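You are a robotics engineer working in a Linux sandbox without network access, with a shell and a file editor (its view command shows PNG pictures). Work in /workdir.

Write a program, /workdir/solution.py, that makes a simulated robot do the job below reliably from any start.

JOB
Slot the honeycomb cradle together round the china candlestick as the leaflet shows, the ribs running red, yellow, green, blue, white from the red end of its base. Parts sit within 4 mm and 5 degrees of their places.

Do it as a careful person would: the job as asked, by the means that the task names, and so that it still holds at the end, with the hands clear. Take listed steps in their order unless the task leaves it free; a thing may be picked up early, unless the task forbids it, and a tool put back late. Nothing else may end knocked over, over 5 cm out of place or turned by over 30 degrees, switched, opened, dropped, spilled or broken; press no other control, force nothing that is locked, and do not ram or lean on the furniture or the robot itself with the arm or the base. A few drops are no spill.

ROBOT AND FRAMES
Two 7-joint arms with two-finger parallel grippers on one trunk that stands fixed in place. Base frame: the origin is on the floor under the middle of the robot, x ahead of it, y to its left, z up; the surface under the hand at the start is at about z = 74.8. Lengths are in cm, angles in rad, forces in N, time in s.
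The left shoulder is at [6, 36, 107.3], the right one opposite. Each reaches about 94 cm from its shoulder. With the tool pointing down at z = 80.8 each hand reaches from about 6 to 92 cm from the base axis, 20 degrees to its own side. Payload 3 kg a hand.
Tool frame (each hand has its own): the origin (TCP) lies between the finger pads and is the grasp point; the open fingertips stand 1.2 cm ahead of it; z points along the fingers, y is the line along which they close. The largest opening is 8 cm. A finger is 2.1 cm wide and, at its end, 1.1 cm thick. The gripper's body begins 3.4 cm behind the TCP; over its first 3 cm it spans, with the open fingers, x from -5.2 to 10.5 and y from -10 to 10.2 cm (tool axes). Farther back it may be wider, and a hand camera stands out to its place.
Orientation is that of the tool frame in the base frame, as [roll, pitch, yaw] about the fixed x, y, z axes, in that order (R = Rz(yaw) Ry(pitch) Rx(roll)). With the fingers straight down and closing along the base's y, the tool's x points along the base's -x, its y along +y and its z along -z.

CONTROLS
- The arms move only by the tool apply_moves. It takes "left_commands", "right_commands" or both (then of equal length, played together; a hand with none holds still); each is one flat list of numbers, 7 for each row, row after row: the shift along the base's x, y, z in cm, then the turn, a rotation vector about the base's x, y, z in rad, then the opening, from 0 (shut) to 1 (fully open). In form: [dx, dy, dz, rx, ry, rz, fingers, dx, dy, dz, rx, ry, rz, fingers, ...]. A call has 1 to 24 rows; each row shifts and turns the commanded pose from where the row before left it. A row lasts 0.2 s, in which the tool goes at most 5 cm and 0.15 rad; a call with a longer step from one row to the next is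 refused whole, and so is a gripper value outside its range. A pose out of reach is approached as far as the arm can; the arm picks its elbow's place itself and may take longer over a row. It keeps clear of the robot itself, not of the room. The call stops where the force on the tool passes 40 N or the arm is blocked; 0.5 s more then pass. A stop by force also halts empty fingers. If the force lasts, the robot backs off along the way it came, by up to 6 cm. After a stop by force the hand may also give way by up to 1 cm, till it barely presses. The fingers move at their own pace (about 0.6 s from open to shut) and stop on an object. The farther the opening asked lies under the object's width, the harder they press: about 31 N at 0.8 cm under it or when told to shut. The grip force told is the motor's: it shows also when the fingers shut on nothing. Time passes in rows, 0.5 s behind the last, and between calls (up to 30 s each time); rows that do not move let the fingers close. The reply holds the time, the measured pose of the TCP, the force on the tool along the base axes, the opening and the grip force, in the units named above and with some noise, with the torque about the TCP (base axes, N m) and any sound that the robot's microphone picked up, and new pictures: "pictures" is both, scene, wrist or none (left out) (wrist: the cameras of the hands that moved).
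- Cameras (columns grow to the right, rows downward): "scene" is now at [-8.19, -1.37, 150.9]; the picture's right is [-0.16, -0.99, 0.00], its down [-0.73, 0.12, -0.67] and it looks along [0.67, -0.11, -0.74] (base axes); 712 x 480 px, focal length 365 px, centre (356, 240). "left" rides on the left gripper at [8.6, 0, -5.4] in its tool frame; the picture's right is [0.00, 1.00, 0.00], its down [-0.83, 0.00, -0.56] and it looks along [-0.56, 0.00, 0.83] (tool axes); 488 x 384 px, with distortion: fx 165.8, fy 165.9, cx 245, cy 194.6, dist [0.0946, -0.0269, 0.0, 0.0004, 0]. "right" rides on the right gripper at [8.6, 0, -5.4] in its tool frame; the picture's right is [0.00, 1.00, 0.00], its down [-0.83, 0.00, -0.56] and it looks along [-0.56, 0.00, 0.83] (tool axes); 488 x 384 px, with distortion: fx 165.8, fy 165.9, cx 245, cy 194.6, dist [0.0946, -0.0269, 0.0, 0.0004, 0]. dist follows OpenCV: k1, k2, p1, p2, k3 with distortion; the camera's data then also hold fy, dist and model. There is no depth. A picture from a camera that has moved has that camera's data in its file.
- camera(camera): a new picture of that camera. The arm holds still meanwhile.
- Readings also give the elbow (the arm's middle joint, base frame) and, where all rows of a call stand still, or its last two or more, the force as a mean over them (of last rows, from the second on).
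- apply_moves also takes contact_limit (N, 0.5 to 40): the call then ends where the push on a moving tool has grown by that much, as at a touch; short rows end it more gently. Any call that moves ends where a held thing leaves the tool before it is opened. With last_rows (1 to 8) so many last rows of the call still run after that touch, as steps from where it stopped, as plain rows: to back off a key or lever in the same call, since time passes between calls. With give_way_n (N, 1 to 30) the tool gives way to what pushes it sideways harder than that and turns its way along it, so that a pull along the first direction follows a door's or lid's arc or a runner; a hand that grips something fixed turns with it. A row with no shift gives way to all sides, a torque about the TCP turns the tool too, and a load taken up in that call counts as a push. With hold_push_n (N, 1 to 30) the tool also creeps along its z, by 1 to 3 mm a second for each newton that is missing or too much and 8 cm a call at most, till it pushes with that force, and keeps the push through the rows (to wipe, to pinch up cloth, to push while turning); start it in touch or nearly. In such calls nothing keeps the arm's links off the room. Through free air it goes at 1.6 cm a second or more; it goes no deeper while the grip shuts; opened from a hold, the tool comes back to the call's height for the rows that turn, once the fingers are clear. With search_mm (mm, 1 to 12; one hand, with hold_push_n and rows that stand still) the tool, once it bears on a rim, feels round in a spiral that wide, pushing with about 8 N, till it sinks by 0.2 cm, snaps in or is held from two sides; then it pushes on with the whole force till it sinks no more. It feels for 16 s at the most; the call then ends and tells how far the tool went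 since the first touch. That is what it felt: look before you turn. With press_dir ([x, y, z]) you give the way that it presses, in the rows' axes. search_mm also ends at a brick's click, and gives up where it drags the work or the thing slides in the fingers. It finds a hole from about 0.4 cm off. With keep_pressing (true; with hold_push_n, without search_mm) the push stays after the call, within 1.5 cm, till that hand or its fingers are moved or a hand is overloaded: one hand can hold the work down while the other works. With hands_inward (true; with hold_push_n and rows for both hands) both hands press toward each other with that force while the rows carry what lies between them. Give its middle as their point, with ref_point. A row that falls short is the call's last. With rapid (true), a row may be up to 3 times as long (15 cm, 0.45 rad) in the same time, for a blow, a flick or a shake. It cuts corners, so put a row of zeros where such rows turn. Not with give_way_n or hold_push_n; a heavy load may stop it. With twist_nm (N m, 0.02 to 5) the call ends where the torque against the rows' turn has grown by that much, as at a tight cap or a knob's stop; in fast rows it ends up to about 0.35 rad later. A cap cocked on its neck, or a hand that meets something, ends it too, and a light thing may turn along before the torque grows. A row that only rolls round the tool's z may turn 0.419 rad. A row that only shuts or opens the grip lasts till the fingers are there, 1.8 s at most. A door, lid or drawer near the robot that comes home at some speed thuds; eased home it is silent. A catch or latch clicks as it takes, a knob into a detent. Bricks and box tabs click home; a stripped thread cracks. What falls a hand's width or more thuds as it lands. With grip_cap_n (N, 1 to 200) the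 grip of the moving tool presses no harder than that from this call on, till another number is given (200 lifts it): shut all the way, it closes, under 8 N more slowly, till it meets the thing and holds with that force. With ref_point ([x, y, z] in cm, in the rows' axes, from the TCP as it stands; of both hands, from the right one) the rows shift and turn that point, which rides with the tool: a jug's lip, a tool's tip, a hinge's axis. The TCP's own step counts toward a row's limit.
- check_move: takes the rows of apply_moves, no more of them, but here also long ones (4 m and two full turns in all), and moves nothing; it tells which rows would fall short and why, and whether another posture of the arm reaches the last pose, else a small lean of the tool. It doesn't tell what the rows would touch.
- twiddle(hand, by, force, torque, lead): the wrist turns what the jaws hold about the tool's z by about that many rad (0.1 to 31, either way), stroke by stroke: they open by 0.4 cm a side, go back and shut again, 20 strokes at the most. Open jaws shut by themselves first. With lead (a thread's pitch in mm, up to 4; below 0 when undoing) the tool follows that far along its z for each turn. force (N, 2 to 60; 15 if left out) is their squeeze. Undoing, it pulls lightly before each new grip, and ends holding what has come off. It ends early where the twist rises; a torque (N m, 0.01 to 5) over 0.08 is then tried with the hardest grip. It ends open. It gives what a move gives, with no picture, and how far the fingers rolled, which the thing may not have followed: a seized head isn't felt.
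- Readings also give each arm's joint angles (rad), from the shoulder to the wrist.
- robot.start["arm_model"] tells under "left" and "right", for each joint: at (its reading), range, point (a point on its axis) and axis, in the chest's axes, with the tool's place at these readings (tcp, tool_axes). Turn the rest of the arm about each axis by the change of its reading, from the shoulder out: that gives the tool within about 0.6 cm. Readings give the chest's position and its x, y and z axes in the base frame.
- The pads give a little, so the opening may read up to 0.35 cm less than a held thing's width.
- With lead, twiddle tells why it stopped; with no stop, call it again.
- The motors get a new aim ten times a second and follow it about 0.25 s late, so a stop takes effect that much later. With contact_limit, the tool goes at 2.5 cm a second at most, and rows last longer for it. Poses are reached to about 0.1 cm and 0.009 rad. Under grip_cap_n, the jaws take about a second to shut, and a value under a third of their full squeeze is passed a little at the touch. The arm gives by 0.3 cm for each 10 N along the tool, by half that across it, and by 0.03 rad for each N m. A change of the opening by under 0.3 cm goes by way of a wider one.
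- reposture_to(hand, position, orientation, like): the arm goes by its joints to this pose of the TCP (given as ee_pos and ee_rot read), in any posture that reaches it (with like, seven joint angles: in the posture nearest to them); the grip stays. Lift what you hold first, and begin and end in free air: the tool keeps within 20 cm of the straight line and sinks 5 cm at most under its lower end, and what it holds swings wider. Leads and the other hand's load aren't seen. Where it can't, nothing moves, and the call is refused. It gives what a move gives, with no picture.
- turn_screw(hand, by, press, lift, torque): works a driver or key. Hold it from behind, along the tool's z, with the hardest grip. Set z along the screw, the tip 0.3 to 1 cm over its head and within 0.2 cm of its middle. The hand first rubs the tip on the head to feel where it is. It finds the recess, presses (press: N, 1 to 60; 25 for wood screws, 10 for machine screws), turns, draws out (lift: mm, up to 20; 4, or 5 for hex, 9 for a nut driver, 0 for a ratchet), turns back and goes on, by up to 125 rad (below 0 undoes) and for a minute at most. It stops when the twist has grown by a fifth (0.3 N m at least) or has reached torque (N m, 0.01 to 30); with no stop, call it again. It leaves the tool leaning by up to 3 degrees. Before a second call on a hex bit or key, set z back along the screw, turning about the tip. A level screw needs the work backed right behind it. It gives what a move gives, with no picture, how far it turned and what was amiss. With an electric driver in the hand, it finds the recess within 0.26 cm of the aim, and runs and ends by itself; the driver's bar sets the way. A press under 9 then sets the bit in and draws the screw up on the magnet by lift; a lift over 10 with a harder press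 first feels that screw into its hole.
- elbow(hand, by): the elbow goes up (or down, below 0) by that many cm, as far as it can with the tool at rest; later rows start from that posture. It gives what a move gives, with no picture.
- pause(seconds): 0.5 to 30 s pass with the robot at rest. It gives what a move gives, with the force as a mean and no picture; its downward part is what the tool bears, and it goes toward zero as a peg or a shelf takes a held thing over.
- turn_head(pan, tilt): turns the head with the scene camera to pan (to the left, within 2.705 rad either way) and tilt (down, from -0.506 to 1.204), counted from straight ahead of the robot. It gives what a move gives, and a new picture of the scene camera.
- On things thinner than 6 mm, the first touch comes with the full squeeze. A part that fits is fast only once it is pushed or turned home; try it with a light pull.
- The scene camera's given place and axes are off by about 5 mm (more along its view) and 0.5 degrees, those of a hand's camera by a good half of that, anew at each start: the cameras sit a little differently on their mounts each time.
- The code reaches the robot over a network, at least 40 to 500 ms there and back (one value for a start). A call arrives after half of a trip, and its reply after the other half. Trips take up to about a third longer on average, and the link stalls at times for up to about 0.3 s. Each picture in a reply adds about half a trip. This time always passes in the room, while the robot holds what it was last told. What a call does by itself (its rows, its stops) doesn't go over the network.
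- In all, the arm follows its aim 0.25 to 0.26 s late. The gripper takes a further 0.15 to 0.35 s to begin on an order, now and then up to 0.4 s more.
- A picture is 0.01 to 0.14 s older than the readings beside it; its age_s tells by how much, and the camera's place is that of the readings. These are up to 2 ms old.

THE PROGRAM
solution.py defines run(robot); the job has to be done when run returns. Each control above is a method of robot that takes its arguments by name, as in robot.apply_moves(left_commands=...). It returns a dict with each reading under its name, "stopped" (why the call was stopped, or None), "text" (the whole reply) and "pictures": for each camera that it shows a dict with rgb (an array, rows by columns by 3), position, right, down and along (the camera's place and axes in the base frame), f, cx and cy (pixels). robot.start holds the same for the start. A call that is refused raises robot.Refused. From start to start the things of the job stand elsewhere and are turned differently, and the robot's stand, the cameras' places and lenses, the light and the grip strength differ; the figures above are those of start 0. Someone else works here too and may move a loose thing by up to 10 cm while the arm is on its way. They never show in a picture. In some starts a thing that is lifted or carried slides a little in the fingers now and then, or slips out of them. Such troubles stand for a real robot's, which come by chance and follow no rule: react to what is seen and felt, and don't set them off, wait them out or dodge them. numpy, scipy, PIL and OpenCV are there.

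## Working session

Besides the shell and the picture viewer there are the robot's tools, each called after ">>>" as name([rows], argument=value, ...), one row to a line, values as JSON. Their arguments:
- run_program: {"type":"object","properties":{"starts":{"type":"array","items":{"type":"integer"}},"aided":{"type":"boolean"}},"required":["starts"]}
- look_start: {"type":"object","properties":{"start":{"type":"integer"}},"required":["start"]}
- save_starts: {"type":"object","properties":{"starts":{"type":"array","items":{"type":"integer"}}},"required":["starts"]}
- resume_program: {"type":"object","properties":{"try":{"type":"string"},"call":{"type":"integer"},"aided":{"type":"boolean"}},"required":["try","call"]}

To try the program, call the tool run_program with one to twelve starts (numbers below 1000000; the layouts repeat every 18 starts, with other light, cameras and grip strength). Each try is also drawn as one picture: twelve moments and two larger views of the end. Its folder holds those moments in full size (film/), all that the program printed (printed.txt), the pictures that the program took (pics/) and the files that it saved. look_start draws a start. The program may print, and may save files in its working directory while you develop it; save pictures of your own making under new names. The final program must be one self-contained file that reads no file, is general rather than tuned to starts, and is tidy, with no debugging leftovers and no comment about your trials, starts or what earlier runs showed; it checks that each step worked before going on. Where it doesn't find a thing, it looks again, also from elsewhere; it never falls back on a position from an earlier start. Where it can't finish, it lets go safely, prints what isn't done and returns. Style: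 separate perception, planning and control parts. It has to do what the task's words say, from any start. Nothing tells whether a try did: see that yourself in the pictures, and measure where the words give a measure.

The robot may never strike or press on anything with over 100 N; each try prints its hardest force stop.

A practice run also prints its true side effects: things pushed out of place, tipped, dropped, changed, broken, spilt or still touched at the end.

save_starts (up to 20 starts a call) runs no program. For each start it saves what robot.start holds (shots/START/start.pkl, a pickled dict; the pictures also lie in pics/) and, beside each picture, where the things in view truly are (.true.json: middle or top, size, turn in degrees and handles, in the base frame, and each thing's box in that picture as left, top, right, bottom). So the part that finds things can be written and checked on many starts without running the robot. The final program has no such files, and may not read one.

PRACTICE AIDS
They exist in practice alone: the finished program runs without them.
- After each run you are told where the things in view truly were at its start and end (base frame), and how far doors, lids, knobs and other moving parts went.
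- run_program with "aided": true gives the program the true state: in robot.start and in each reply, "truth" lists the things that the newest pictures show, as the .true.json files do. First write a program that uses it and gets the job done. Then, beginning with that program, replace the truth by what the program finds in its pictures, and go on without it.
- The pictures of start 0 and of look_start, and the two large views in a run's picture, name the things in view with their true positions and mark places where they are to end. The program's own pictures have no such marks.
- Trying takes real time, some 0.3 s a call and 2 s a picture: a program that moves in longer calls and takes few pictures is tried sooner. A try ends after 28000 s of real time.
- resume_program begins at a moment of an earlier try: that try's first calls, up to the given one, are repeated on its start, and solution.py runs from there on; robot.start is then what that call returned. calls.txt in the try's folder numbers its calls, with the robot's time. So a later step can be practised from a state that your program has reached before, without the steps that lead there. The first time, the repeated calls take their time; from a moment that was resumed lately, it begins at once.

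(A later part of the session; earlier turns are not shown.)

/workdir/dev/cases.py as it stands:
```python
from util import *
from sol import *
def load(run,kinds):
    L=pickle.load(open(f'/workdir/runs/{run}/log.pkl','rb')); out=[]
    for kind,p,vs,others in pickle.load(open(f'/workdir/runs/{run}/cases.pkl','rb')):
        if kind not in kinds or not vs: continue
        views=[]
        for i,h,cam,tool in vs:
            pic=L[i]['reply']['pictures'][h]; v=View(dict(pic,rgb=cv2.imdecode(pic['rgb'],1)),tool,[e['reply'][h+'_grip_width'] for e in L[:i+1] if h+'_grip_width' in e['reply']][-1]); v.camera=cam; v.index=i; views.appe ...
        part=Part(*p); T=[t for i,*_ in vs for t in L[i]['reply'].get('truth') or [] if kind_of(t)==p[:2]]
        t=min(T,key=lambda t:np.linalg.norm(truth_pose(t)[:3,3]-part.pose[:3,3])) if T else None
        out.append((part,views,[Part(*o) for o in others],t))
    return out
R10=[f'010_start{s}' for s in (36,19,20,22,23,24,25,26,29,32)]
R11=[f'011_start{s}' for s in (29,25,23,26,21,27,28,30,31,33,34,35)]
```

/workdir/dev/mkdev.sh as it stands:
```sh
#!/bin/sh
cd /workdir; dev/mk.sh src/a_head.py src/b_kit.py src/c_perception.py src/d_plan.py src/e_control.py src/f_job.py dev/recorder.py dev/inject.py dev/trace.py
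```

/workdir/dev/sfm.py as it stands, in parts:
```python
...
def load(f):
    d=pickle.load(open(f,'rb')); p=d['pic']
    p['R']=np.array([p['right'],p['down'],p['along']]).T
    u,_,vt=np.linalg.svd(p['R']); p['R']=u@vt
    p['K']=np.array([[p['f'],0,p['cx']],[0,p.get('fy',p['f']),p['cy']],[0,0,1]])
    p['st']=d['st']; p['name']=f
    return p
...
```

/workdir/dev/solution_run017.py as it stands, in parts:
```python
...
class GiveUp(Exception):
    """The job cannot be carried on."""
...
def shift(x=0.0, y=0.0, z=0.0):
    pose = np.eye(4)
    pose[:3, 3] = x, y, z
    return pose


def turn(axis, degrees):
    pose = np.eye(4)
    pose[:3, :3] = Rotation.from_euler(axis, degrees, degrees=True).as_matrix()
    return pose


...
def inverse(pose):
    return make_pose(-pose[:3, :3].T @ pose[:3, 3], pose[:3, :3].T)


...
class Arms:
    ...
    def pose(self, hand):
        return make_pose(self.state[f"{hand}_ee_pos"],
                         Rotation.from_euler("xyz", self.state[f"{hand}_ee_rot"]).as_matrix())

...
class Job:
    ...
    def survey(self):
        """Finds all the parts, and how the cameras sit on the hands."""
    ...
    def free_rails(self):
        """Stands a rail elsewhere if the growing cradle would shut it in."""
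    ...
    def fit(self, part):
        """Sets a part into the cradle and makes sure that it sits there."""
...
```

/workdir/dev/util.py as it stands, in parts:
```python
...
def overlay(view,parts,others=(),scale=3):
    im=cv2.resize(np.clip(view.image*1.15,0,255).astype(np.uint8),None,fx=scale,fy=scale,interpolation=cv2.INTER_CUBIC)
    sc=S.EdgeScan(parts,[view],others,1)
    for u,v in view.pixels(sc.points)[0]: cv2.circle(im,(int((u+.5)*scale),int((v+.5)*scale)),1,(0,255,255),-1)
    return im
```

```bash
cd /workdir; for f in runs/01[0-6]_start*/dev.txt; do awk -v f=$f '/plan /{p=$0} /   held /{ if ($0 ~ /!!!/) print f, $0, "||", substr(p,1,70)}' $f; done | cut -c6-220 | grep -v candlestick | head -70
```

```text
011_start21/dev.txt    held top rail true off [0.   0.21 0.28] yaw 90.0 90.2 tilt 0 !!! ||    plan left at [-5.5  0.   2.8] z [ 0.17  0.   -0.98] yaw -106 -90 le
011_start21/dev.txt    held red lower rib true off [ 0.21 -0.04 -0.22] yaw 0.0 -0.2 tilt 1 !!! ||    plan left at [7.25 0.   4.75] z [-0.47  0.   -0.88] yaw 0 0 lean [-
011_start23/dev.txt    held red lower rib true off [ 0.2   0.04 -1.25] yaw 0.0 0.1 tilt 7 !!! ||    plan left at [7.25 0.   4.9 ] z [-0.47  0.   -0.88] yaw 0 0 lean [0
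011_start26/dev.txt    held blue lower rib true off [-0.06 -0.05 -0.35] yaw -180.0 -179.8 tilt 3 !!! ||    plan left at [7.25 0.   4.9 ] z [-0.47  0.   -0.88] yaw 0 -180 lean
011_start26/dev.txt    held white lower rib true off [-0.07 -0.01 -0.67] yaw -180.0 -180.0 tilt 4 !!! ||    plan left at [7.25 0.   4.2 ] z [-0.47  0.   -0.88] yaw 0 -180 lean
011_start27/dev.txt    held top rail true off [0.02 0.27 0.15] yaw -90.0 90.2 tilt 0 !!! ||    plan left at [2.6  0.   3.35] z [-0.  0. -1.] yaw -90 -90 lean [ 0.
011_start28/dev.txt    held top rail true off [ 0.02 -0.08  0.32] yaw -90.0 90.4 tilt 1 !!! ||    plan left at [2.6 0.  2.8] z [-0.  0. -1.] yaw -90 -90 lean [ 0.   
011_start29/dev.txt    held green lower rib true off [-0.13  0.01 -0.34] yaw 0.0 0.1 tilt 4 !!! ||    plan right at [-7.25  0.    4.2 ] z [ 0.47  0.   -0.88] yaw 180 180
011_start29/dev.txt    held blue lower rib true off [-0.01  0.08 -0.42] yaw 0.0 0.3 tilt 1 !!! ||    plan left at [7.25 0.   4.2 ] z [-0.47  0.   -0.88] yaw 0 0 lean [-
011_start29/dev.txt    held white lower rib true off [ 0.21  0.04 -0.5 ] yaw 0.0 -0.4 tilt 3 !!! ||    plan left at [7.25 0.   4.2 ] z [-0.47  0.   -0.88] yaw 0 0 lean [0
011_start30/dev.txt    held side wall true off [ 0.02 -0.09  0.3 ] yaw -90.0 90.2 tilt 0 !!! ||    plan left at [6.75 0.   8.4 ] z [-0.  0. -1.] yaw -90 -90 lean [-9.
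011_start31/dev.txt    held top rail true off [0.04 0.27 0.31] yaw -90.0 89.9 tilt 0 !!! ||    plan left at [2.6 0.  2.8] z [-0.  0. -1.] yaw -90 -90 lean [ 0.   
011_start33/dev.txt    held yellow lower rib true off [-0.01 -0.03  0.33] yaw 0.0 0.3 tilt 0 !!! ||    plan left at [-7.25  0.    5.1 ] z [ 0.47  0.   -0.88] yaw -180 -18
011_start33/dev.txt    held white lower rib true off [-0.1  -0.01 -0.45] yaw 180.0 179.6 tilt 4 !!! ||    plan left at [7.25 0.   4.2 ] z [-0.47  0.   -0.88] yaw 0 -180 lean
011_start33/dev.txt    held blue upper rib true off [-0.1   0.09 -1.18] yaw 0.0 -0.3 tilt 2 !!! ||    plan right at [0.   0.   4.95] z [ 0.  0. -1.] yaw 0 0 lean [-0.31 
011_start33/dev.txt    held blue upper rib true off [-0.14  0.17 -1.06] yaw 0.0 -0.2 tilt 10 !!! ||    plan right at [0.   0.   4.95] z [ 0.  0. -1.] yaw 0 0 lean [-0.31 
012_start25/dev.txt    held side wall true off [-0.03 -0.11  0.3 ] yaw -90.0 90.2 tilt 1 !!! ||    plan left at [2.25 0.   8.95] z [-0.  0. -1.] yaw -90 -90 lean [-6.
012_start25/dev.txt    held side wall true off [-0.01  0.08  0.31] yaw -90.0 89.9 tilt 0 !!! ||    plan left at [6.75 0.   8.4 ] z [-0.  0. -1.] yaw -90 -90 lean [-9.
012_start25/dev.txt    held green upper rib true off [-0.02 -0.   -0.42] yaw 0.0 0.0 tilt 1 !!! ||    plan right at [0.   0.   4.95] z [ 0.  0. -1.] yaw 0 0 lean [0.1 0.
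012_start29/dev.txt    held yellow lower rib true off [ 0.21 -0.03 -0.7 ] yaw 0.0 -0.0 tilt 6 !!! ||    plan left at [7.25 0.   4.9 ] z [-0.47  0.   -0.88] yaw 0 0 lean [0
012_start29/dev.txt    held red upper rib true off [ 0.02  0.03 -0.47] yaw 0.0 -0.1 tilt 1 !!! ||    plan right at [0.   0.   4.95] z [-0.  0. -1.] yaw 180 180 lean [-0
012_start29/dev.txt    held top rail true off [0.03 0.01 0.33] yaw -90.0 90.0 tilt 1 !!! ||    plan left at [2.6 0.  2.8] z [-0.  0. -1.] yaw -90 -90 lean [ 0.  -
012_start29/dev.txt    held top rail true off [-0.02 -0.24  0.24] yaw 90.0 90.2 tilt 1 !!! ||    plan left at [2.6 0.  2.8] z [-0.  0. -1.] yaw -89 -90 lean [ 0.   
012_start33/dev.txt    held side wall true off [0.05 0.2  0.22] yaw -90.0 89.8 tilt 1 !!! ||    plan left at [2.25 0.   8.95] z [-0.  0. -1.] yaw -90 -90 lean [-0.
012_start33/dev.txt    held side wall true off [-0.04  0.16 -0.54] yaw -90.0 90.5 tilt 2 !!! ||    plan left at [2.25 0.   8.4 ] z [-0.  0. -1.] yaw -90 -90 lean [0. 
012_start33/dev.txt    held blue lower rib true off [-0.13  0.02 -0.33] yaw 180.0 179.7 tilt 2 !!! ||    plan left at [7.25 0.   4.9 ] z [-0.47  0.   -0.88] yaw 0 -180 lean
012_start33/dev.txt    held white lower rib true off [-0.16 -0.01 -0.55] yaw -180.0 -179.9 tilt 4 !!! ||    plan left at [7.25 0.   4.2 ] z [-0.47  0.   -0.88] yaw 0 -180 lean
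012_start33/dev.txt    held top rail true off [-0.01  0.29  0.29] yaw -90.0 90.2 tilt 0 !!! ||    plan left at [2.6  0.   3.35] z [-0.  0. -1.] yaw -90 -90 lean [-0.
012_start33/dev.txt    held top rail true off [0.06 0.29 0.25] yaw -90.0 89.9 tilt 0 !!! ||    plan left at [2.6 0.  2.8] z [-0.  0. -1.] yaw -90 -90 lean [-0.   
013_start37/dev.txt    held side wall true off [ 0.   -0.06  0.38] yaw -90.0 90.1 tilt 2 !!! ||    plan left at [6.75 0.   8.4 ] z [-0.  0. -1.] yaw -90 -90 lean [-9.
013_start37/dev.txt    held blue lower rib true off [0.25 0.06 0.15] yaw 0.0 -0.3 tilt 1 !!! ||    plan right at [-7.25  0.    4.9 ] z [ 0.47  0.   -0.88] yaw 180 180
013_start37/dev.txt    held blue upper rib true off [ 0.08 -0.06  0.47] yaw 0.0 -0.2 tilt 1 !!! ||    plan right at [-7.25  0.    4.4 ] z [ 0.17  0.   -0.98] yaw 179 180
013_start38/dev.txt    held side wall true off [ 0.    0.25 -0.6 ] yaw -90.0 89.9 tilt 5 !!! ||    plan left at [2.25 0.   8.4 ] z [-0.  0. -1.] yaw -90 -90 lean [-4.
013_start38/dev.txt    held white lower rib true off [-0.07  0.01 -0.53] yaw -180.0 -180.0 tilt 4 !!! ||    plan left at [7.25 0.   4.2 ] z [-0.47  0.   -0.88] yaw 0 -180 lean
013_start38/dev.txt    held blue upper rib true off [-0.08  0.04  0.3 ] yaw 0.0 -0.4 tilt 0 !!! ||    plan right at [-7.25  0.    4.95] z [ 0.  0. -1.] yaw 0 0 lean [-0.
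013_start38/dev.txt    held top rail true off [-0.01  0.31  0.02] yaw -90.0 90.2 tilt 1 !!! ||    plan left at [2.6  0.   3.35] z [-0.  0. -1.] yaw -90 -90 lean [0. 
013_start38/dev.txt    held top rail true off [0.05 0.27 0.17] yaw -90.0 90.2 tilt 0 !!! ||    plan left at [2.6 0.  2.8] z [-0.  0. -1.] yaw -90 -90 lean [0.   0
013_start39/dev.txt    held top rail true off [-0.03 -0.03  0.31] yaw -90.0 90.2 tilt 0 !!! ||    plan left at [-5.5  0.   3.5] z [ 0.17  0.   -0.98] yaw -174 -90 le
013_start40/dev.txt    held side wall true off [ 0.05 -0.01  0.3 ] yaw -90.0 90.0 tilt 0 !!! ||    plan left at [2.25 0.   8.4 ] z [-0.  0. -1.] yaw -90 -90 lean [-9.
013_start40/dev.txt    held top rail true off [0.02 0.04 0.32] yaw -90.0 90.4 tilt 1 !!! ||    plan left at [2.6 0.  2.8] z [-0.  0. -1.] yaw -90 -90 lean [-0.   
013_start42/dev.txt    held blue lower rib true off [-0.1  -0.01 -0.79] yaw -180.0 -179.8 tilt 2 !!! ||    plan left at [7.25 0.   4.9 ] z [-0.47  0.   -0.88] yaw 0 -180 lean
013_start43/dev.txt    held side wall true off [ 0.   -0.01  0.33] yaw -90.0 90.0 tilt 0 !!! ||    plan left at [6.75 0.   8.4 ] z [-0.  0. -1.] yaw -90 -90 lean [-9.
013_start43/dev.txt    held top rail true off [0.05 0.05 0.32] yaw -90.0 89.9 tilt 1 !!! ||    plan left at [2.6 0.  2.8] z [-0.  0. -1.] yaw -90 -90 lean [ 0.   
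013_start44/dev.txt    held red lower rib true off [ 0.17  0.02 -1.08] yaw 0.0 -0.1 tilt 5 !!! ||    plan left at [7.25 0.   4.9 ] z [-0.47  0.   -0.88] yaw 0 0 lean [-
013_start44/dev.txt    held green lower rib true off [ 0.05  0.02 -0.32] yaw 180.0 179.6 tilt 2 !!! ||    plan right at [-7.25  0.    4.2 ] z [ 0.47  0.   -0.88] yaw 180 0 l
013_start44/dev.txt    held white lower rib true off [-0.07 -0.01 -0.53] yaw -180.0 179.9 tilt 3 !!! ||    plan left at [7.25 0.   4.2 ] z [-0.47  0.   -0.88] yaw 0 -180 lean
013_start46/dev.txt    held red lower rib true off [-0.21 -0.05 -0.3 ] yaw 180.0 179.9 tilt 3 !!! ||    plan left at [7.25 0.   4.9 ] z [-0.47  0.   -0.88] yaw 0 -180 lean
013_start46/dev.txt    held green lower rib true off [-0.1  -0.   -0.53] yaw 0.0 0.2 tilt 5 !!! ||    plan right at [-7.25  0.    4.2 ] z [ 0.47  0.   -0.88] yaw 180 180
013_start46/dev.txt    held green upper rib true off [ 0.04 -0.05 -0.33] yaw 0.0 -0.0 tilt 1 !!! ||    plan right at [0.   0.   4.95] z [ 0.  0. -1.] yaw 0 0 lean [-0.2 -
013_start46/dev.txt    held white upper rib true off [0.04 0.03 0.33] yaw 0.0 -0.1 tilt 0 !!! ||    plan right at [0.  0.  4.4] z [ 0.  0. -1.] yaw 0 0 lean [-0.19 -0.
013_start46/dev.txt    held top rail true off [-0.03  0.05 -0.47] yaw -90.0 90.0 tilt 6 !!! ||    plan left at [2.6  0.   3.35] z [-0.  0. -1.] yaw -90 -90 lean [ 0.
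013_start46/dev.txt    held top rail true off [ 0.01 -0.09  0.31] yaw -90.0 89.7 tilt 0 !!! ||    plan left at [2.6 0.  2.8] z [-0.  0. -1.] yaw -90 -90 lean [ 0.   
013_start47/dev.txt    held top rail true off [-0.   -0.02  0.35] yaw -90.0 89.9 tilt 0 !!! ||    plan left at [2.6 0.  2.8] z [-0.  0. -1.] yaw -90 -90 lean [ 0.   
013_start48/dev.txt    held side wall true off [-0.02 -0.04  0.58] yaw -90.0 89.9 tilt 0 !!! ||    plan left at [6.75 0.   8.4 ] z [-0.  0. -1.] yaw -90 -90 lean [-9.
013_start48/dev.txt    held top rail true off [-0.   -3.65  0.2 ] yaw -90.0 90.0 tilt 0 !!! ||    plan left at [2.6  0.   3.35] z [-0.  0. -1.] yaw -90 -90 lean [-0.
013_start48/dev.txt    held top rail true off [-0.04 -4.83  0.05] yaw -90.0 89.9 tilt 1 !!! ||    plan left at [2.6  0.   3.35] z [-0.  0. -1.] yaw -90 -90 lean [-0.
013_start48/dev.txt    held top rail true off [ 0.02 -0.09  0.53] yaw -90.0 89.9 tilt 0 !!! ||    plan left at [5.5 0.  3.5] z [-0.17  0.   -0.98] yaw -90 -90 lean [
015_start49/dev.txt    held blue upper rib true off [-0.15  0.06 -0.44] yaw 0.0 -0.0 tilt 5 !!! ||    plan right at [-7.25  0.    4.95] z [ 0.  0. -1.] yaw 0 0 lean [-0.
015_start54/dev.txt    held blue upper rib true off [0.2  0.06 0.26] yaw 0.0 0.1 tilt 1 !!! ||    plan right at [-7.25  0.    4.95] z [ 0.  0. -1.] yaw 0 0 lean [ 0.
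015_start54/dev.txt    held top rail true off [-0.05 -0.19  0.32] yaw 90.0 89.9 tilt 1 !!! ||    plan left at [10.6   0.    3.35] z [-0.17  0.   -0.98] yaw -74 -90 
015_start60/dev.txt    held red upper rib true off [0.17 0.02 0.28] yaw 0.0 0.0 tilt 1 !!! ||    plan right at [-7.25  0.    5.3 ] z [ 0.17  0.   -0.98] yaw 180 180
015_start60/dev.txt    held white upper rib true off [ 0.09 -0.02  0.29] yaw 0.0 0.2 tilt 1 !!! ||    plan right at [0.  0.  4.4] z [ 0.  0. -1.] yaw 0 0 lean [-0.07 -0.
015_start61/dev.txt    held side wall true off [-0.06  0.18  0.29] yaw -90.0 89.9 tilt 1 !!! ||    plan left at [6.75 0.   8.4 ] z [-0.  0. -1.] yaw -90 -90 lean [-9.
015_start61/dev.txt    held blue lower rib true off [-0.21 -0.03 -0.28] yaw 0.0 0.2 tilt 4 !!! ||    plan left at [-7.25  0.    4.9 ] z [ 0.47  0.   -0.88] yaw -180 -18
015_start61/dev.txt    held blue upper rib true off [-0.17  0.05  0.33] yaw 0.0 -0.3 tilt 1 !!! ||    plan right at [-7.25  0.    4.95] z [ 0.  0. -1.] yaw 0 0 lean [-0.
015_start61/dev.txt    held top rail true off [ 0.02 -0.01  0.35] yaw -90.0 90.2 tilt 0 !!! ||    plan left at [2.6 0.  2.8] z [-0.  0. -1.] yaw -90 -90 lean [-0.   
015_start62/dev.txt    held yellow lower rib true off [0.09 0.06 0.3 ] yaw 0.0 -0.0 tilt 1 !!! ||    plan left at [-7.25  0.    4.9 ] z [ 0.47  0.   -0.88] yaw -180 -18
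015_start62/dev.txt    held top rail true off [-0.03  0.13  0.3 ] yaw -90.0 90.3 tilt 0 !!! ||    plan left at [2.6 0.  2.8] z [-0.  0. -1.] yaw -90 -90 lean [ 0.   
015_start63/dev.txt    held side wall true off [ 0.04 -0.01  0.42] yaw -90.0 90.0 tilt 0 !!! ||    plan left at [6.75 0.   8.4 ] z [-0.  0. -1.] yaw -90 -90 lean [-9.
015_start63/dev.txt    held blue upper rib true off [0.02 0.04 0.33] yaw 0.0 0.1 tilt 1 !!! ||    plan right at [-7.25  0.    4.95] z [ 0.  0. -1.] yaw 0 0 lean [-0.
```

```bash
cd /workdir; cat > dev/inject.py <<'E'
INJECTION='''
def _assemble(self):
    self.survey(); self.free_rails()
    P=sorted(self.bench.parts[:2],key=lambda p:p.pose[0,3])
    Job.search=lambda self,part: (_ for _ in ()).throw(GiveUp("lost"))
    for part in P: self.fit(part)
    raise GiveUp("walls only")
Job.assemble=_assemble
'''
E
dev/mkdev.sh; grep -n -B3 -A22 "plan left" runs/015_start64/dev.txt | grep -A26 -E "#3[0-9][0-9]" | tail -5 >/dev/null; awk '/===== fit \[.white lower/{f=1} f{print; n++} n>32{exit}' runs/015_start64/dev.txt | cut -c1-230
```

```text
===== fit ['white lower rib']
   plan left at [7.25 0.   4.2 ] z [-0.47  0.   -0.88] yaw 0 -180 lean [-0.04  0.  ] [0.36 0.07] cost 8.0 stretch 65.3 52.9 bend 1.36 0.14
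  #263 413.4 l look_closely n24 [61.34, 12.58, 88.68] F [-0.5, 1.2, -0.1] [-0.02, 0.02, 0.0] w 8.0 0.0 q [-0.4  0.6  0.8  2.  -0.6  0.8  0.4] 
  #264 416.8 l look_closely n14 [66.06, 27.71, 84.58] F [0.19, 0.11, 0.15] [0.0, -0.02, 0.01] w 8.0 0.0 q [-0.5  0.9  0.7  1.5 -0.2  1.4  0.7] 
  #267 420.1 l look_closely n11 [66.13, 31.34, 84.62] F [0.13, 0.12, -0.03] [0.01, -0.02, -0.03] w 8.0 0.0 q [-0.3  0.9  0.7  1.4 -0.7  1.6 -0. ] 
   remeasure 0.2 0
   prepared white lower rib true off [-0.05 -0.02 -0.08] yaw 0.0 0.2 tilt 0 
  #270 424.1 l pick_up n7 [68.82, 29.01, 82.1] F [0.8, 0.3, -0.9] [0.02, -0.04, -0.04] w 1.88 0.0 q [-0.4  1.   0.7  1.3 -0.4  1.5  0.3] 
  #271 425.2 l pick_up n3 [68.82, 29.09, 81.97] F [-0.16, 0.3, 0.2] [0.01, -0.04, -0.03] w 1.88 0.1 q [-0.4  1.   0.7  1.3 -0.4  1.5  0.3] 
   still 0.2
  #274 428.6 l pick_up n8 [68.83, 29.08, 79.1] F [0.6, 0.4, 0.3] [0.03, 0.02, 0.02] w 1.88 0.2 q [-0.4  1.1  0.7  1.3 -0.5  1.4  0.3] 
  #275 430.2 l pick_up n3 [68.83, 29.07, 79.1] F [-0.23, -0.06, -0.18] [0.01, -0.02, -0.02] w 0.92 26.4 q [-0.4  1.1  0.7  1.3 -0.5  1.4  0.3] 
  #276 432.0 l pick_up n6 [68.83, 29.07, 81.61] F [-0.6, -0.7, -0.4] [-0.02, -0.01, 0.0] w 0.92 26.3 q [-0.4  1.   0.7  1.3 -0.5  1.5  0.3] 
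  #278 438.1 l deliver n24 [57.7, -3.51, 93.4] F [-0.8, 1.9, 0.2] [0.11, 0.05, 0.26] w 1.02 26.4 q [-0.2  0.7  1.1  1.9 -1.3  1.1 -1.2] 
  #279 439.5 l deliver n5 [56.05, -8.47, 93.19] F [-0.3, -1.4, -0.2] [0.09, -0.02, 0.0] w 0.0 20.4 q [-0.2  0.8  1.1  1.9 -1.4  1.  -1.5] stopped in row 5 (left hand): the held thing left the tool; the commanded pose is now the me
  #280 441.1 l let_go n3 [56.14, -8.35, 93.08] F [-0.06, -0.07, 0.08] [-0.02, -0.02, 0.01] w 1.01 0.0 q [-0.2  0.8  1.1  1.9 -1.4  1.  -1.5] 
  #281 443.4 l let_go n9 [56.06, -8.31, 104.79] F [0.9, -0.4, -0.6] [0.01, 0.01, 0.01] w 1.01 0.1 q [-0.3  0.7  1.3  1.9 -1.2  1.1 -1.7] 
===== search ['white lower rib']
  #283 450.1 l park n24 [37.01, 44.5, 117.0] F [0.1, -0.2, 0.2] [0.05, -0.01, 0.01] w 7.98 0.0 q [-2.3  1.1  2.5  2.4 -0.6  1.7  0.4] 
  #284 451.0 l park n2 [37.04, 44.49, 117.0] F [-0.03, -0.18, 0.15] [0.03, 0.04, -0.03] w 7.98 0.0 q [-2.3  1.1  2.5  2.4 -0.6  1.7  0.4] 
  #286 454.8 r search n14 [61.17, -15.57, 90.09] F [0.47, 0.51, -0.51] [-0.01, 0.02, -0.01] w 7.99 0.0 q [-0.4  0.9  0.9  1.5 -0.4  1.6  0.6] 
  #289 457.1 r search n7 [61.56, -1.3, 90.21] F [0.12, 0.7, -0.01] [-0.02, 0.01, 0.01] w 7.99 0.0 q [-0.   1.1  0.8  1.1 -0.4  1.7  0.7] 
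  #292 460.4 r search n11 [72.39, -6.8, 90.05] F [0.69, 0.0, -0.21] [-0.03, 0.02, -0.04] w 7.99 0.1 q [-0.3  1.   0.8  1.3 -0.1  1.2  1.4] 
  #295 462.9 r search n7 [72.33, -20.82, 90.04] F [-0.12, -0.55, -0.18] [0.01, -0.01, 0.02] w 7.99 0.2 q [-0.5  0.9  0.8  1.4 -0.1  1.2  1.2] 
  #298 465.1 r search n6 [66.29, -13.64, 90.08] F [-0.39, 0.5, 0.12] [-0.01, 0.02, 0.0] w 7.99 0.1 q [-0.5  0.8  0.9  1.7 -0.   1.   1.3] 
   remeasure 0.05 -13
   remeasure 0.06 12
   remeasure 0.02 0
   remeasure 0.01 0
   remeasure 0.02 0
   remeasure 0.01 0
  #301 478.4 r park n15 [36.99, -43.39, 117.02] F [-0.73, -0.23, 0.41] [0.01, 0.0, 0.01] w 7.99 0.0 q [-0.8 -0.9  0.4  2.5  0.3  1.5 -0.6] 
  #303 482.5 l search n17 [68.08, 28.65, 89.13] F [0.1, 0.21, 0.15] [-0.02, 0.02, -0.02] w 7.98 0.1 q [-0.6  0.9  0.9  1.5 -0.6  1.5  0.5] 
```

>>> run_program(starts=[84], aided=true)

```text
start 84: the program ran to its end; ended at 227 s after 134 calls; force stops 0; side effects: none; picture: runs/021_start84/film.png
truly, at the start (base frame, cm): slotted side wall middle [85.5, 16.5, 79.4], turned -90.0 degrees; slotted top rail middle [79.3, 16.5, 76.6], turned -90.0 degrees; slotted side wall middle [88.6, 16.5, 79.4], turned -90.0 degrees; slotted top rail middle [82.4, 16.5, 76.6], turned -90.0 degrees; red-taped lower rib middle [66.5, 15.7, 77.3], turned 0.0 degrees; yellow-taped lower rib middle [66.5, 25.6, 77.3], turned 0.0 degrees; green-taped lower rib middle [66.5, 12.4, 77.3], turned 0.0 degrees; blue-taped lower rib middle [66.5, 22.3, 77.3], turned 0.0 degrees; white-taped lower rib middle [66.5, 19.0, 77.3], turned 0.0 degrees; red-taped upper rib middle [66.5, -34.7, 77.4], turned 0.0 degrees; yellow-taped upper rib middle [66.5, -44.6, 77.4], turned 0.0 degrees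; green-taped upper rib middle [66.5, -38.0, 77.4], turned 0.0 degrees; blue-taped upper rib middle [66.5, -31.4, 77.4], turned 0.0 degrees; white-taped upper rib middle [66.5, -41.3, 77.4], turned 0.0 degrees; china candlestick middle [81.5, -36.7, 78.3], turned -9.0 degrees; cradle base middle [68.3, -9.5, 76.3], turned -90.0 degrees
truly, at the end (base frame, cm): slotted side wall middle [63.2, -9.4, 80.9], turned -90.0 degrees; slotted top rail middle [79.3, 16.5, 76.6], turned -90.0 degrees; slotted side wall middle [73.2, -9.5, 80.9], turned -90.0 degrees; slotted top rail middle [82.4, 16.5, 76.6], turned -90.0 degrees; red-taped lower rib middle [66.5, 15.7, 77.3], turned 0.0 degrees; yellow-taped lower rib middle [66.5, 25.6, 77.3], turned 0.0 degrees; green-taped lower rib middle [66.5, 12.4, 77.3], turned 0.0 degrees; blue-taped lower rib middle [66.5, 22.3, 77.3], turned 0.0 degrees; white-taped lower rib middle [66.5, 19.0, 77.3], turned 0.0 degrees; red-taped upper rib middle [66.5, -34.7, 77.4], turned 0.0 degrees; yellow-taped upper rib middle [66.5, -44.6, 77.4], turned 0.0 degrees; green-taped upper rib middle [66.5, -38.0, 77.4], turned 0.0 degrees; blue-taped upper rib middle [66.5, -31.4, 77.4], turned 0.0 degrees; white-taped upper rib middle [66.5, -41.3, 77.4], turned 0.0 degrees; china candlestick middle [81.5, -36.7, 78.3], turned -9.0 degrees
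[] ['Stopped: walls only.  Not in place: red lower rib, yellow lower rib, green lower rib, blue lower rib, white lower rib, candlestick, red upper rib, yellow upper rib, green upper rib, blue upper rib, wh'] 134 calls 104 s cpu
```

```bash
cd /workdir; cp dev/solution_run017.py solution.py; awk '/===== fit/{k++} k==2{print}' runs/021_start84/dev.txt | cut -c1-200; python3 - <<'E'
import pickle,numpy as np
np.set_printoptions(suppress=True,precision=2,linewidth=200)
L=pickle.load(open('runs/021_start84/log.pkl','rb'))
idx=[i for i,e in enumerate(L) if e['tag']=='deliver' and e['call']=='apply_moves' and len(e['args']['left_commands'])>70]
for i in idx:
    p=[e['reply']['left_ee_pos'] for e in L[:i] if 'left_ee_pos' in e['reply']][-1]
    r=np.reshape(L[i]['args']['left_commands'],(-1,7)); print(i); print(p+np.cumsum(r[:,:3],0))
E
```

```text
===== fit ['side wall']
   plan left at [6.75 0.   8.4 ] z [-0.  0. -1.] yaw -90 -90 lean [-9.95 -0.03] [0.33 0.04] cost 6.9 stretch 70.3 69.0 bend 0.91 1.08
  #104 175.7 l look_closely n13 [88.09, 14.06, 88.51] F [1.13, 0.43, 0.2] [0.02, 0.01, 0.0] w 7.98 0.1 q [ 0.2  1.1  0.2  1.  -0.9  0.8 -1.8] 
  #107 178.6 l look_closely n6 [78.82, 13.84, 88.42] F [-0.71, -0.16, -0.24] [-0.01, -0.02, -0.01] w 7.98 0.1 q [ 0.2  0.8  0.2  1.5 -1.   0.7 -1.5] 
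   remeasure 0.16 0
   prepared side wall true off [-0.1  -0.07  0.19] yaw -90.0 90.0 tilt 0 
  #110 184.5 l pick_up n12 [87.35, 23.46, 87.36] F [0.37, 0.29, 0.23] [-0.02, -0.03, 0.01] w 4.68 0.2 q [-0.   1.1  0.3  0.9 -0.4  1.  -1.3] 
  #111 186.0 l pick_up n4 [87.31, 23.28, 87.17] F [0.13, 0.0, -0.1] [0.0, 0.02, 0.02] w 4.68 0.0 q [-0.   1.1  0.3  0.9 -0.4  1.  -1.3] 
  #112 187.6 l pick_up n4 [87.38, 23.27, 87.23] F [0.09, -0.46, 0.02] [0.01, 0.02, -0.04] w 4.68 0.1 q [-0.   1.1  0.3  0.9 -0.4  1.  -1.3] 
   still 0.08
  #115 191.6 l pick_up n11 [87.35, 23.25, 82.87] F [-0.1, -0.6, -0.2] [0.03, -0.05, 0.0] w 4.68 0.1 q [ 0.   1.2  0.3  0.8 -0.4  1.  -1.3] 
  #116 193.6 l pick_up n3 [87.38, 23.24, 82.91] F [0.21, -0.03, 0.3] [0.02, -0.03, 0.06] w 0.92 31.2 q [ 0.   1.2  0.3  0.8 -0.4  1.  -1.3] 
  #117 195.6 l pick_up n6 [87.25, 23.41, 85.43] F [-0.2, -0.5, -1.2] [-0.01, -0.02, 0.0] w 0.92 31.8 q [-0.   1.1  0.3  0.9 -0.4  1.  -1.3] 
  #119 200.2 l deliver n16 [73.24, -2.79, 88.05] F [-0.8, 0.1, -0.3] [-0.02, 0.04, -0.01] w 0.92 30.7 q [ 0.3  1.   0.4  1.  -0.4  1.2 -0.9] 
  #120 201.5 l deliver n3 [73.45, -2.66, 87.7] F [-0.08, -0.21, -0.01] [0.03, 0.0, 0.04] w 0.92 31.2 q [ 0.3  1.   0.4  1.  -0.4  1.2 -0.9] 
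  #121 202.9 l deliver n3 [73.47, -2.67, 87.78] F [-0.03, 0.64, 0.19] [0.0, -0.01, 0.03] w 0.92 30.8 q [ 0.3  1.   0.4  1.  -0.4  1.2 -0.9] 
   held side wall true off [-0.04  0.01  0.33] yaw -90.0 90.0 tilt 0 !!!
  #123 206.1 l lower n10 [73.23, -2.76, 84.45] F [0.2, 0.1, 1.5] [0.09, 0.02, 0.0] w 0.92 30.6 q [ 0.3  1.1  0.4  1.  -0.4  1.1 -0.9] 
  #124 207.7 l let_go n3 [73.24, -2.77, 84.32] F [-0.04, 0.16, 0.49] [0.03, 0.0, -0.02] w 1.82 0.0 q [ 0.3  1.1  0.4  1.  -0.4  1.1 -0.9] 
  #125 209.2 l let_go n4 [73.24, -2.81, 88.29] F [1.0, 0.2, -0.5] [0.04, 0.03, 0.0] w 1.82 0.1 q [ 0.3  1.   0.4  1.  -0.4  1.2 -0.9] 
  #127 214.4 l look_closely n16 [72.12, -9.19, 90.19] F [-0.29, 0.2, 0.32] [0.02, 0.0, -0.03] w 7.98 0.0 q [ 0.4  0.9  0.4  1.4 -1.1  0.6 -1.8] 
  #130 217.1 l look_closely n6 [61.48, -9.69, 91.38] F [-1.12, 0.09, -0.42] [0.0, 0.0, 0.0] w 7.98 0.0 q [ 0.3  0.7  0.5  1.7 -0.9  0.7 -1.8] 
   seat side wall [ 0.01 -0.18 -0.23] [-0.11  0.14 -0.  ] 0.19
   RESULT side wall true off [-0.15 -0.04 -0.01] yaw -90.0 -90.0 tilt 0 
Stopped: walls only.  Not in place: red lower rib, yellow lower rib, green lower rib, blue lower rib, white lower rib, candlestick, red upper rib, yellow upper rib, green upper rib, blue upper rib, wh
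  #133 225.6 l park n24 [37.13, 40.16, 117.06] F [0.3, 0.7, 0.1] [0.0, -0.01, 0.0] w 7.98 0.0 q [-0.3 -0.8  0.1  2.5  0.1  1.4 -0.2] 
  #134 226.7 l park n2 [37.14, 40.1, 117.04] F [0.1, 0.07, -0.11] [0.0, 0.0, -0.01] w 7.98 0.0 q [-0.3 -0.8  0.1  2.5  0.1  1.4 -0.2] 
89
[[84.74 18.72 88.43]
 [84.74 18.72 90.89]
 [84.74 18.72 93.34]
 [82.96 16.56 93.34]
 [81.18 14.4  93.34]
 [79.4  12.24 93.34]
 [77.62 10.08 93.34]
 [75.84  7.92 93.34]
 [74.06  5.76 93.34]
 [72.28  3.6  93.34]
 [70.5   1.44 93.34]
 [68.72 -0.72 93.34]
 [66.94 -2.88 93.34]
 [65.16 -5.05 93.34]
 [63.38 -7.21 93.34]
 [63.38 -7.21 90.88]
 [63.38 -7.21 88.42]
 [63.38 -7.21 88.42]]
119
[[87.25 23.41 88.07]
 [87.25 23.41 90.71]
 [87.25 23.41 93.34]
 [85.86 20.8  93.34]
 [84.47 18.19 93.34]
 [83.09 15.58 93.34]
 [81.7  12.97 93.34]
 [80.31 10.35 93.34]
 [78.92  7.74 93.34]
 [77.54  5.13 93.34]
 [76.15  2.52 93.34]
 [74.76 -0.09 93.34]
 [73.37 -2.7  93.34]
 [73.37 -2.7  90.58]
 [73.37 -2.7  87.81]
 [73.37 -2.7  87.81]]
```

```bash
cd /workdir; python3 - <<'E'
import pickle,numpy as np
L=pickle.load(open('runs/021_start84/log.pkl','rb'))
r=np.round(np.reshape(L[119]['args']['left_commands'],(-1,7)),4).tolist()
open('solution.py','w').write(f'''
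ROWS={r}
def run(robot):
    for a,b in ((0,7),(7,9),(9,11),(11,13),(13,14),(14,16)):
        o=robot.apply_moves(left_commands=[v for r in ROWS[a:b] for v in r],pictures="both")
        print(b,o["time_s"],o["left_ee_pos"],o["left_grip_width"],o["left_ft_torque"],o["stopped"],[(t["centre"], t["yaw"], t.get("tilt")) for t in o.get("truth", []) if "wall" in t["name"]][1:])
''')
E
```

```text
(no output)
```

>>> resume_program(try="017_start84", call=124, aided=true)

```text
start 84: the program ran to its end; ended at 258 s after 6 calls; force stops 0; side effects: cr wall1 is still touched; picture: runs/022_start84/film.png
truly, at the start (base frame, cm): slotted side wall middle [85.5, 16.5, 79.4], turned -90.0 degrees; slotted top rail middle [79.3, 16.5, 76.6], turned -90.0 degrees; slotted side wall middle [88.6, 16.5, 79.4], turned -90.0 degrees; slotted top rail middle [82.4, 16.5, 76.6], turned -90.0 degrees; red-taped lower rib middle [66.5, 15.7, 77.3], turned 0.0 degrees; yellow-taped lower rib middle [66.5, 25.6, 77.3], turned 0.0 degrees; green-taped lower rib middle [66.5, 12.4, 77.3], turned 0.0 degrees; blue-taped lower rib middle [66.5, 22.3, 77.3], turned 0.0 degrees; white-taped lower rib middle [66.5, 19.0, 77.3], turned 0.0 degrees; red-taped upper rib middle [66.5, -34.7, 77.4], turned 0.0 degrees; yellow-taped upper rib middle [66.5, -44.6, 77.4], turned 0.0 degrees; green-taped upper rib middle [66.5, -38.0, 77.4], turned 0.0 degrees; blue-taped upper rib middle [66.5, -31.4, 77.4], turned 0.0 degrees; white-taped upper rib middle [66.5, -41.3, 77.4], turned 0.0 degrees; china candlestick middle [81.5, -36.7, 78.3], turned -9.0 degrees; cradle base middle [68.3, -9.5, 76.3], turned -90.0 degrees
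truly, at the end (base frame, cm): slotted side wall middle [63.2, -9.4, 80.9], turned -90.0 degrees; slotted top rail middle [79.3, 16.5, 76.6], turned -90.0 degrees; slotted side wall middle [75.5, -8.0, 82.1], turned -84.0 degrees; slotted top rail middle [82.4, 16.5, 76.6], turned -90.0 degrees; red-taped lower rib middle [66.5, 15.7, 77.3], turned 0.0 degrees; yellow-taped lower rib middle [66.5, 25.6, 77.3], turned 0.0 degrees; green-taped lower rib middle [66.5, 12.4, 77.3], turned 0.0 degrees; blue-taped lower rib middle [66.5, 22.3, 77.3], turned 0.0 degrees; white-taped lower rib middle [66.5, 19.0, 77.3], turned 0.0 degrees; red-taped upper rib middle [66.5, -34.7, 77.4], turned 0.0 degrees; yellow-taped upper rib middle [66.5, -44.6, 77.4], turned 0.0 degrees; green-taped upper rib middle [66.5, -38.0, 77.4], turned 0.0 degrees; blue-taped upper rib middle [66.5, -31.4, 77.4], turned 0.0 degrees; white-taped upper rib middle [66.5, -41.3, 77.4], turned 0.0 degrees; china candlestick middle [81.5, -36.7, 78.3], turned -9.0 degrees; cradle base middle [68.2, -9.5, 76.3], turned -90.0 degrees
7 251.4 [81.53, 12.81, 93.17] 0.89 [0.02, -0.02, 0.01] None [([82.5, 8.4, 85.6], -86.0, 27)]
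9 252.8 [79.02, 7.78, 93.29] 0.89 [0.0, 0.03, 0.01] None [([79.8, 3.4, 85.6], -87.0, 26)]
11 254.2 [76.32, 2.58, 93.23] 0.89 [-0.01, 0.01, 0.04] None [([76.8, -1.8, 85.6], -88.0, 26)]
13 255.6 [73.64, -2.81, 93.39] 1.04 [0.05, -0.49, 0.31] None [([75.2, -6.7, 85.6], -83.0, 31)]
14 256.8 [73.68, -2.72, 91.0] 1.07 [-0.36, -0.47, 0.3] None [([75.3, -7.5, 83.8], -83.0, 25)]
16 258.2 [73.72, -2.32, 88.38] 1.08 [-0.31, -0.45, 0.33] None [([75.5, -8.0, 82.1], -84.0, 20)]
```

```bash
cd /workdir; cp dev/solution_run017.py solution.py; cat dev/t_held2.py dev/data.py; ls runs/022_start84/pics | tr '\n' ' '; python3 - <<'E'
import cv2,glob,numpy as np
sel=['runs/019_start84/pics/151_left.png']+sorted(glob.glob('runs/022_start84/pics/*left.png'))[:3]+sorted(glob.glob('runs/022_start84/pics/*scene.png'))[1:3]
ims=[cv2.resize(cv2.imread(f) if 'left' in f else cv2.imread(f)[130:330,230:484],(610,480)) for f in sel]
cv2.imwrite('v/out.png',np.vstack([np.hstack(ims[k:k+3]) for k in (0,3)]))
E
```

```text
import sys,time; sys.path.insert(0,'/workdir/dev')
from cases import *
ims=[]
for run,idx in (('011_start35',(88,407,504)),('011_start26',(213,280)),('011_start33',(463,))):
    for part,views,others,t in load(run,['held']):
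        if views[0].index in idx:
            c=apply(part.pose,(0,0,BOARD[part.kind][1]/2)); p=replace(part,pose=shift(*(t['centre']-c))@part.pose)
            im=overlay(views[0],[p],scale=3); ims.append(im[:1050,732-150:732+150]); print(part.name,t['size'],t['tilt'])
cv2.imwrite('v/o.png',np.hstack(ims)[...,::-1])
"""Recorded pictures with the tool pose, opening and truth."""
import sys,pickle,cv2,numpy as np
from scipy.spatial.transform import Rotation
np.set_printoptions(suppress=True,linewidth=200,precision=2,legacy='1.25')
def records(run):
    L=pickle.load(open(f'/workdir/runs/{run}/log.pkl','rb')); st={}; out=[]
    for i,e in enumerate(L):
        st.update(e['reply'])
        for c,p in e['reply']['pictures'].items():
            r=dict(i=i,tag=e['tag'] or 'start',cam=c,pic=dict(p,rgb=cv2.imdecode(p['rgb'],1)),truth=e['reply'].get('truth'),tool=None,width=8)
            if c!='scene':
                T=np.eye(4); T[:3,3]=st[c+'_ee_pos']; T[:3,:3]=Rotation.from_euler('xyz',st[c+'_ee_rot']).as_matrix(); r['tool']=T; r['width']=st[c+'_grip_width']
            out.append(r)
    return out
def build(*names):
    import types; m=types.ModuleType('sol'); sys.modules['sol']=m
    src='\n\n'.join(open(f'/workdir/src/{n}.py').read() for n in names or ('a_head','b_kit','c_perception','d_plan','e_control','f_job'))
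    open('/tmp/sol_build.py','w').write(src); exec(compile(src,'/tmp/sol_build.py','exec'),m.__dict__); return m
RUNS=[f'008_start{s}' for s in (2,3,5,6,9,10,11,12,13,16)]+[f'007_start{s}' for s in (0,1,4,7,14,15)]
153_left.json 153_left.png 153_scene.json 153_scene.png 154_left.json 154_left.png 154_scene.json 154_scene.png 155_left.json 155_left.png 155_scene.json 155_scene.png 156_left.json 156_left.png 156_scene.json 156_scene.png 157_left.json 157_left.png 157_scene.json 157_scene.png 158_left.json 158_left.png 158_scene.json 158_scene.png 
```

View /workdir/v/out.png

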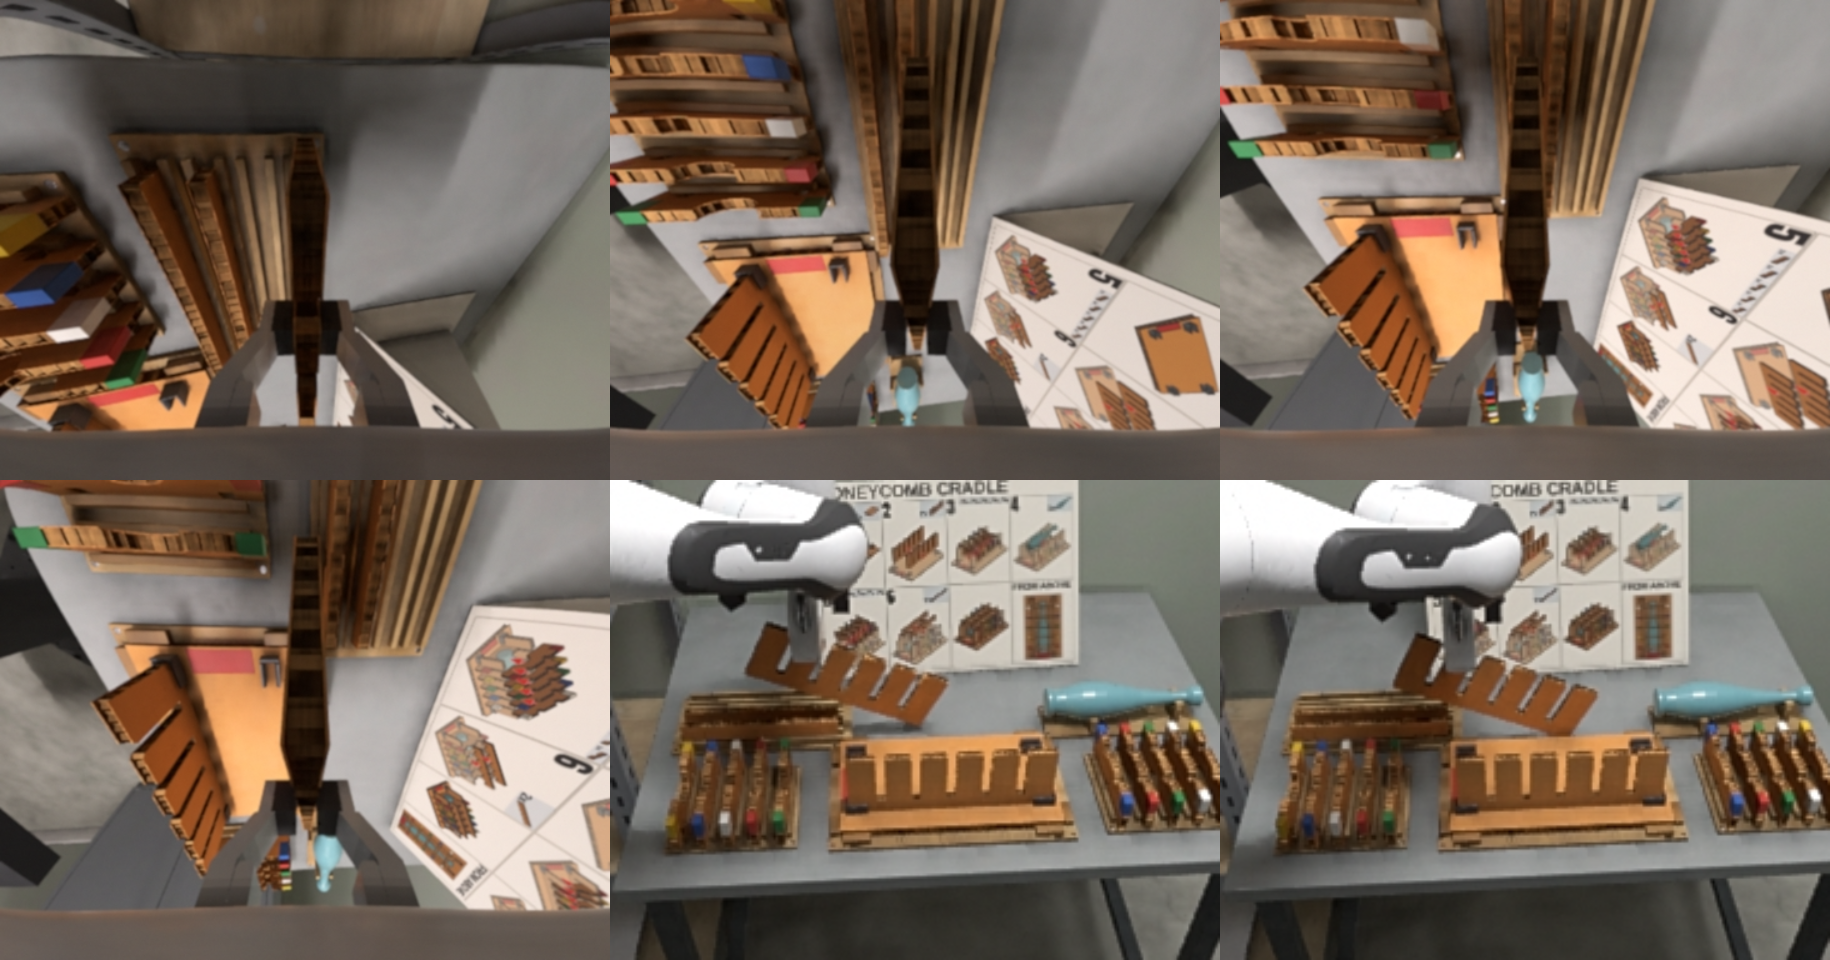

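```bash
cd /workdir; cat > dev/t_hang0.py <<'E'
import sys,time; sys.path.insert(0,'/workdir/dev')
from cases import *
seen={}; ims=[]
for run in ('015_start60','015_start61','015_start54','015_start63'):
    for part,views,others,t in load(run,['held']):
        if part.kind=='stick': continue
        g=inverse(part.pose)@views[0].tool
        key=(part.kind,round(abs(g[0,3])),round(abs(g[0,2]),1),np.sign(g[0,0]*g[0,3]) if abs(g[0,3])>1 else 0)
        if key in seen or abs(g[0,3])<4: continue
        seen[key]=1; print(len(ims),key,part.name)
        s=np.sign(g[0,3]); sw=replace(part,pose=part.pose@shift(*g[:3,3])@turn('y',-30*s)@shift(*-g[:3,3]))
        a=overlay(views[0],[part],scale=2)[:700,490-70:490+70]; b=overlay(views[0],[sw],scale=2)[:700,490-70:490+70]
        ims+=[a,b]
cv2.imwrite('v/out.png',np.hstack(ims[:14])[...,::-1])
E
python3 dev/t_hang0.py
```

```text
0 ('rail', 6, 0.2, -1.0) top rail
2 ('lower', 7, 0.5, -1.0) red lower rib
4 ('upper', 7, 0.2, -1.0) red upper rib
6 ('wall', 7, 0.0, 1.0) side wall
8 ('upper', 7, 0.0, 1.0) blue upper rib
10 ('rail', 11, 0.2, 1.0) top rail
```

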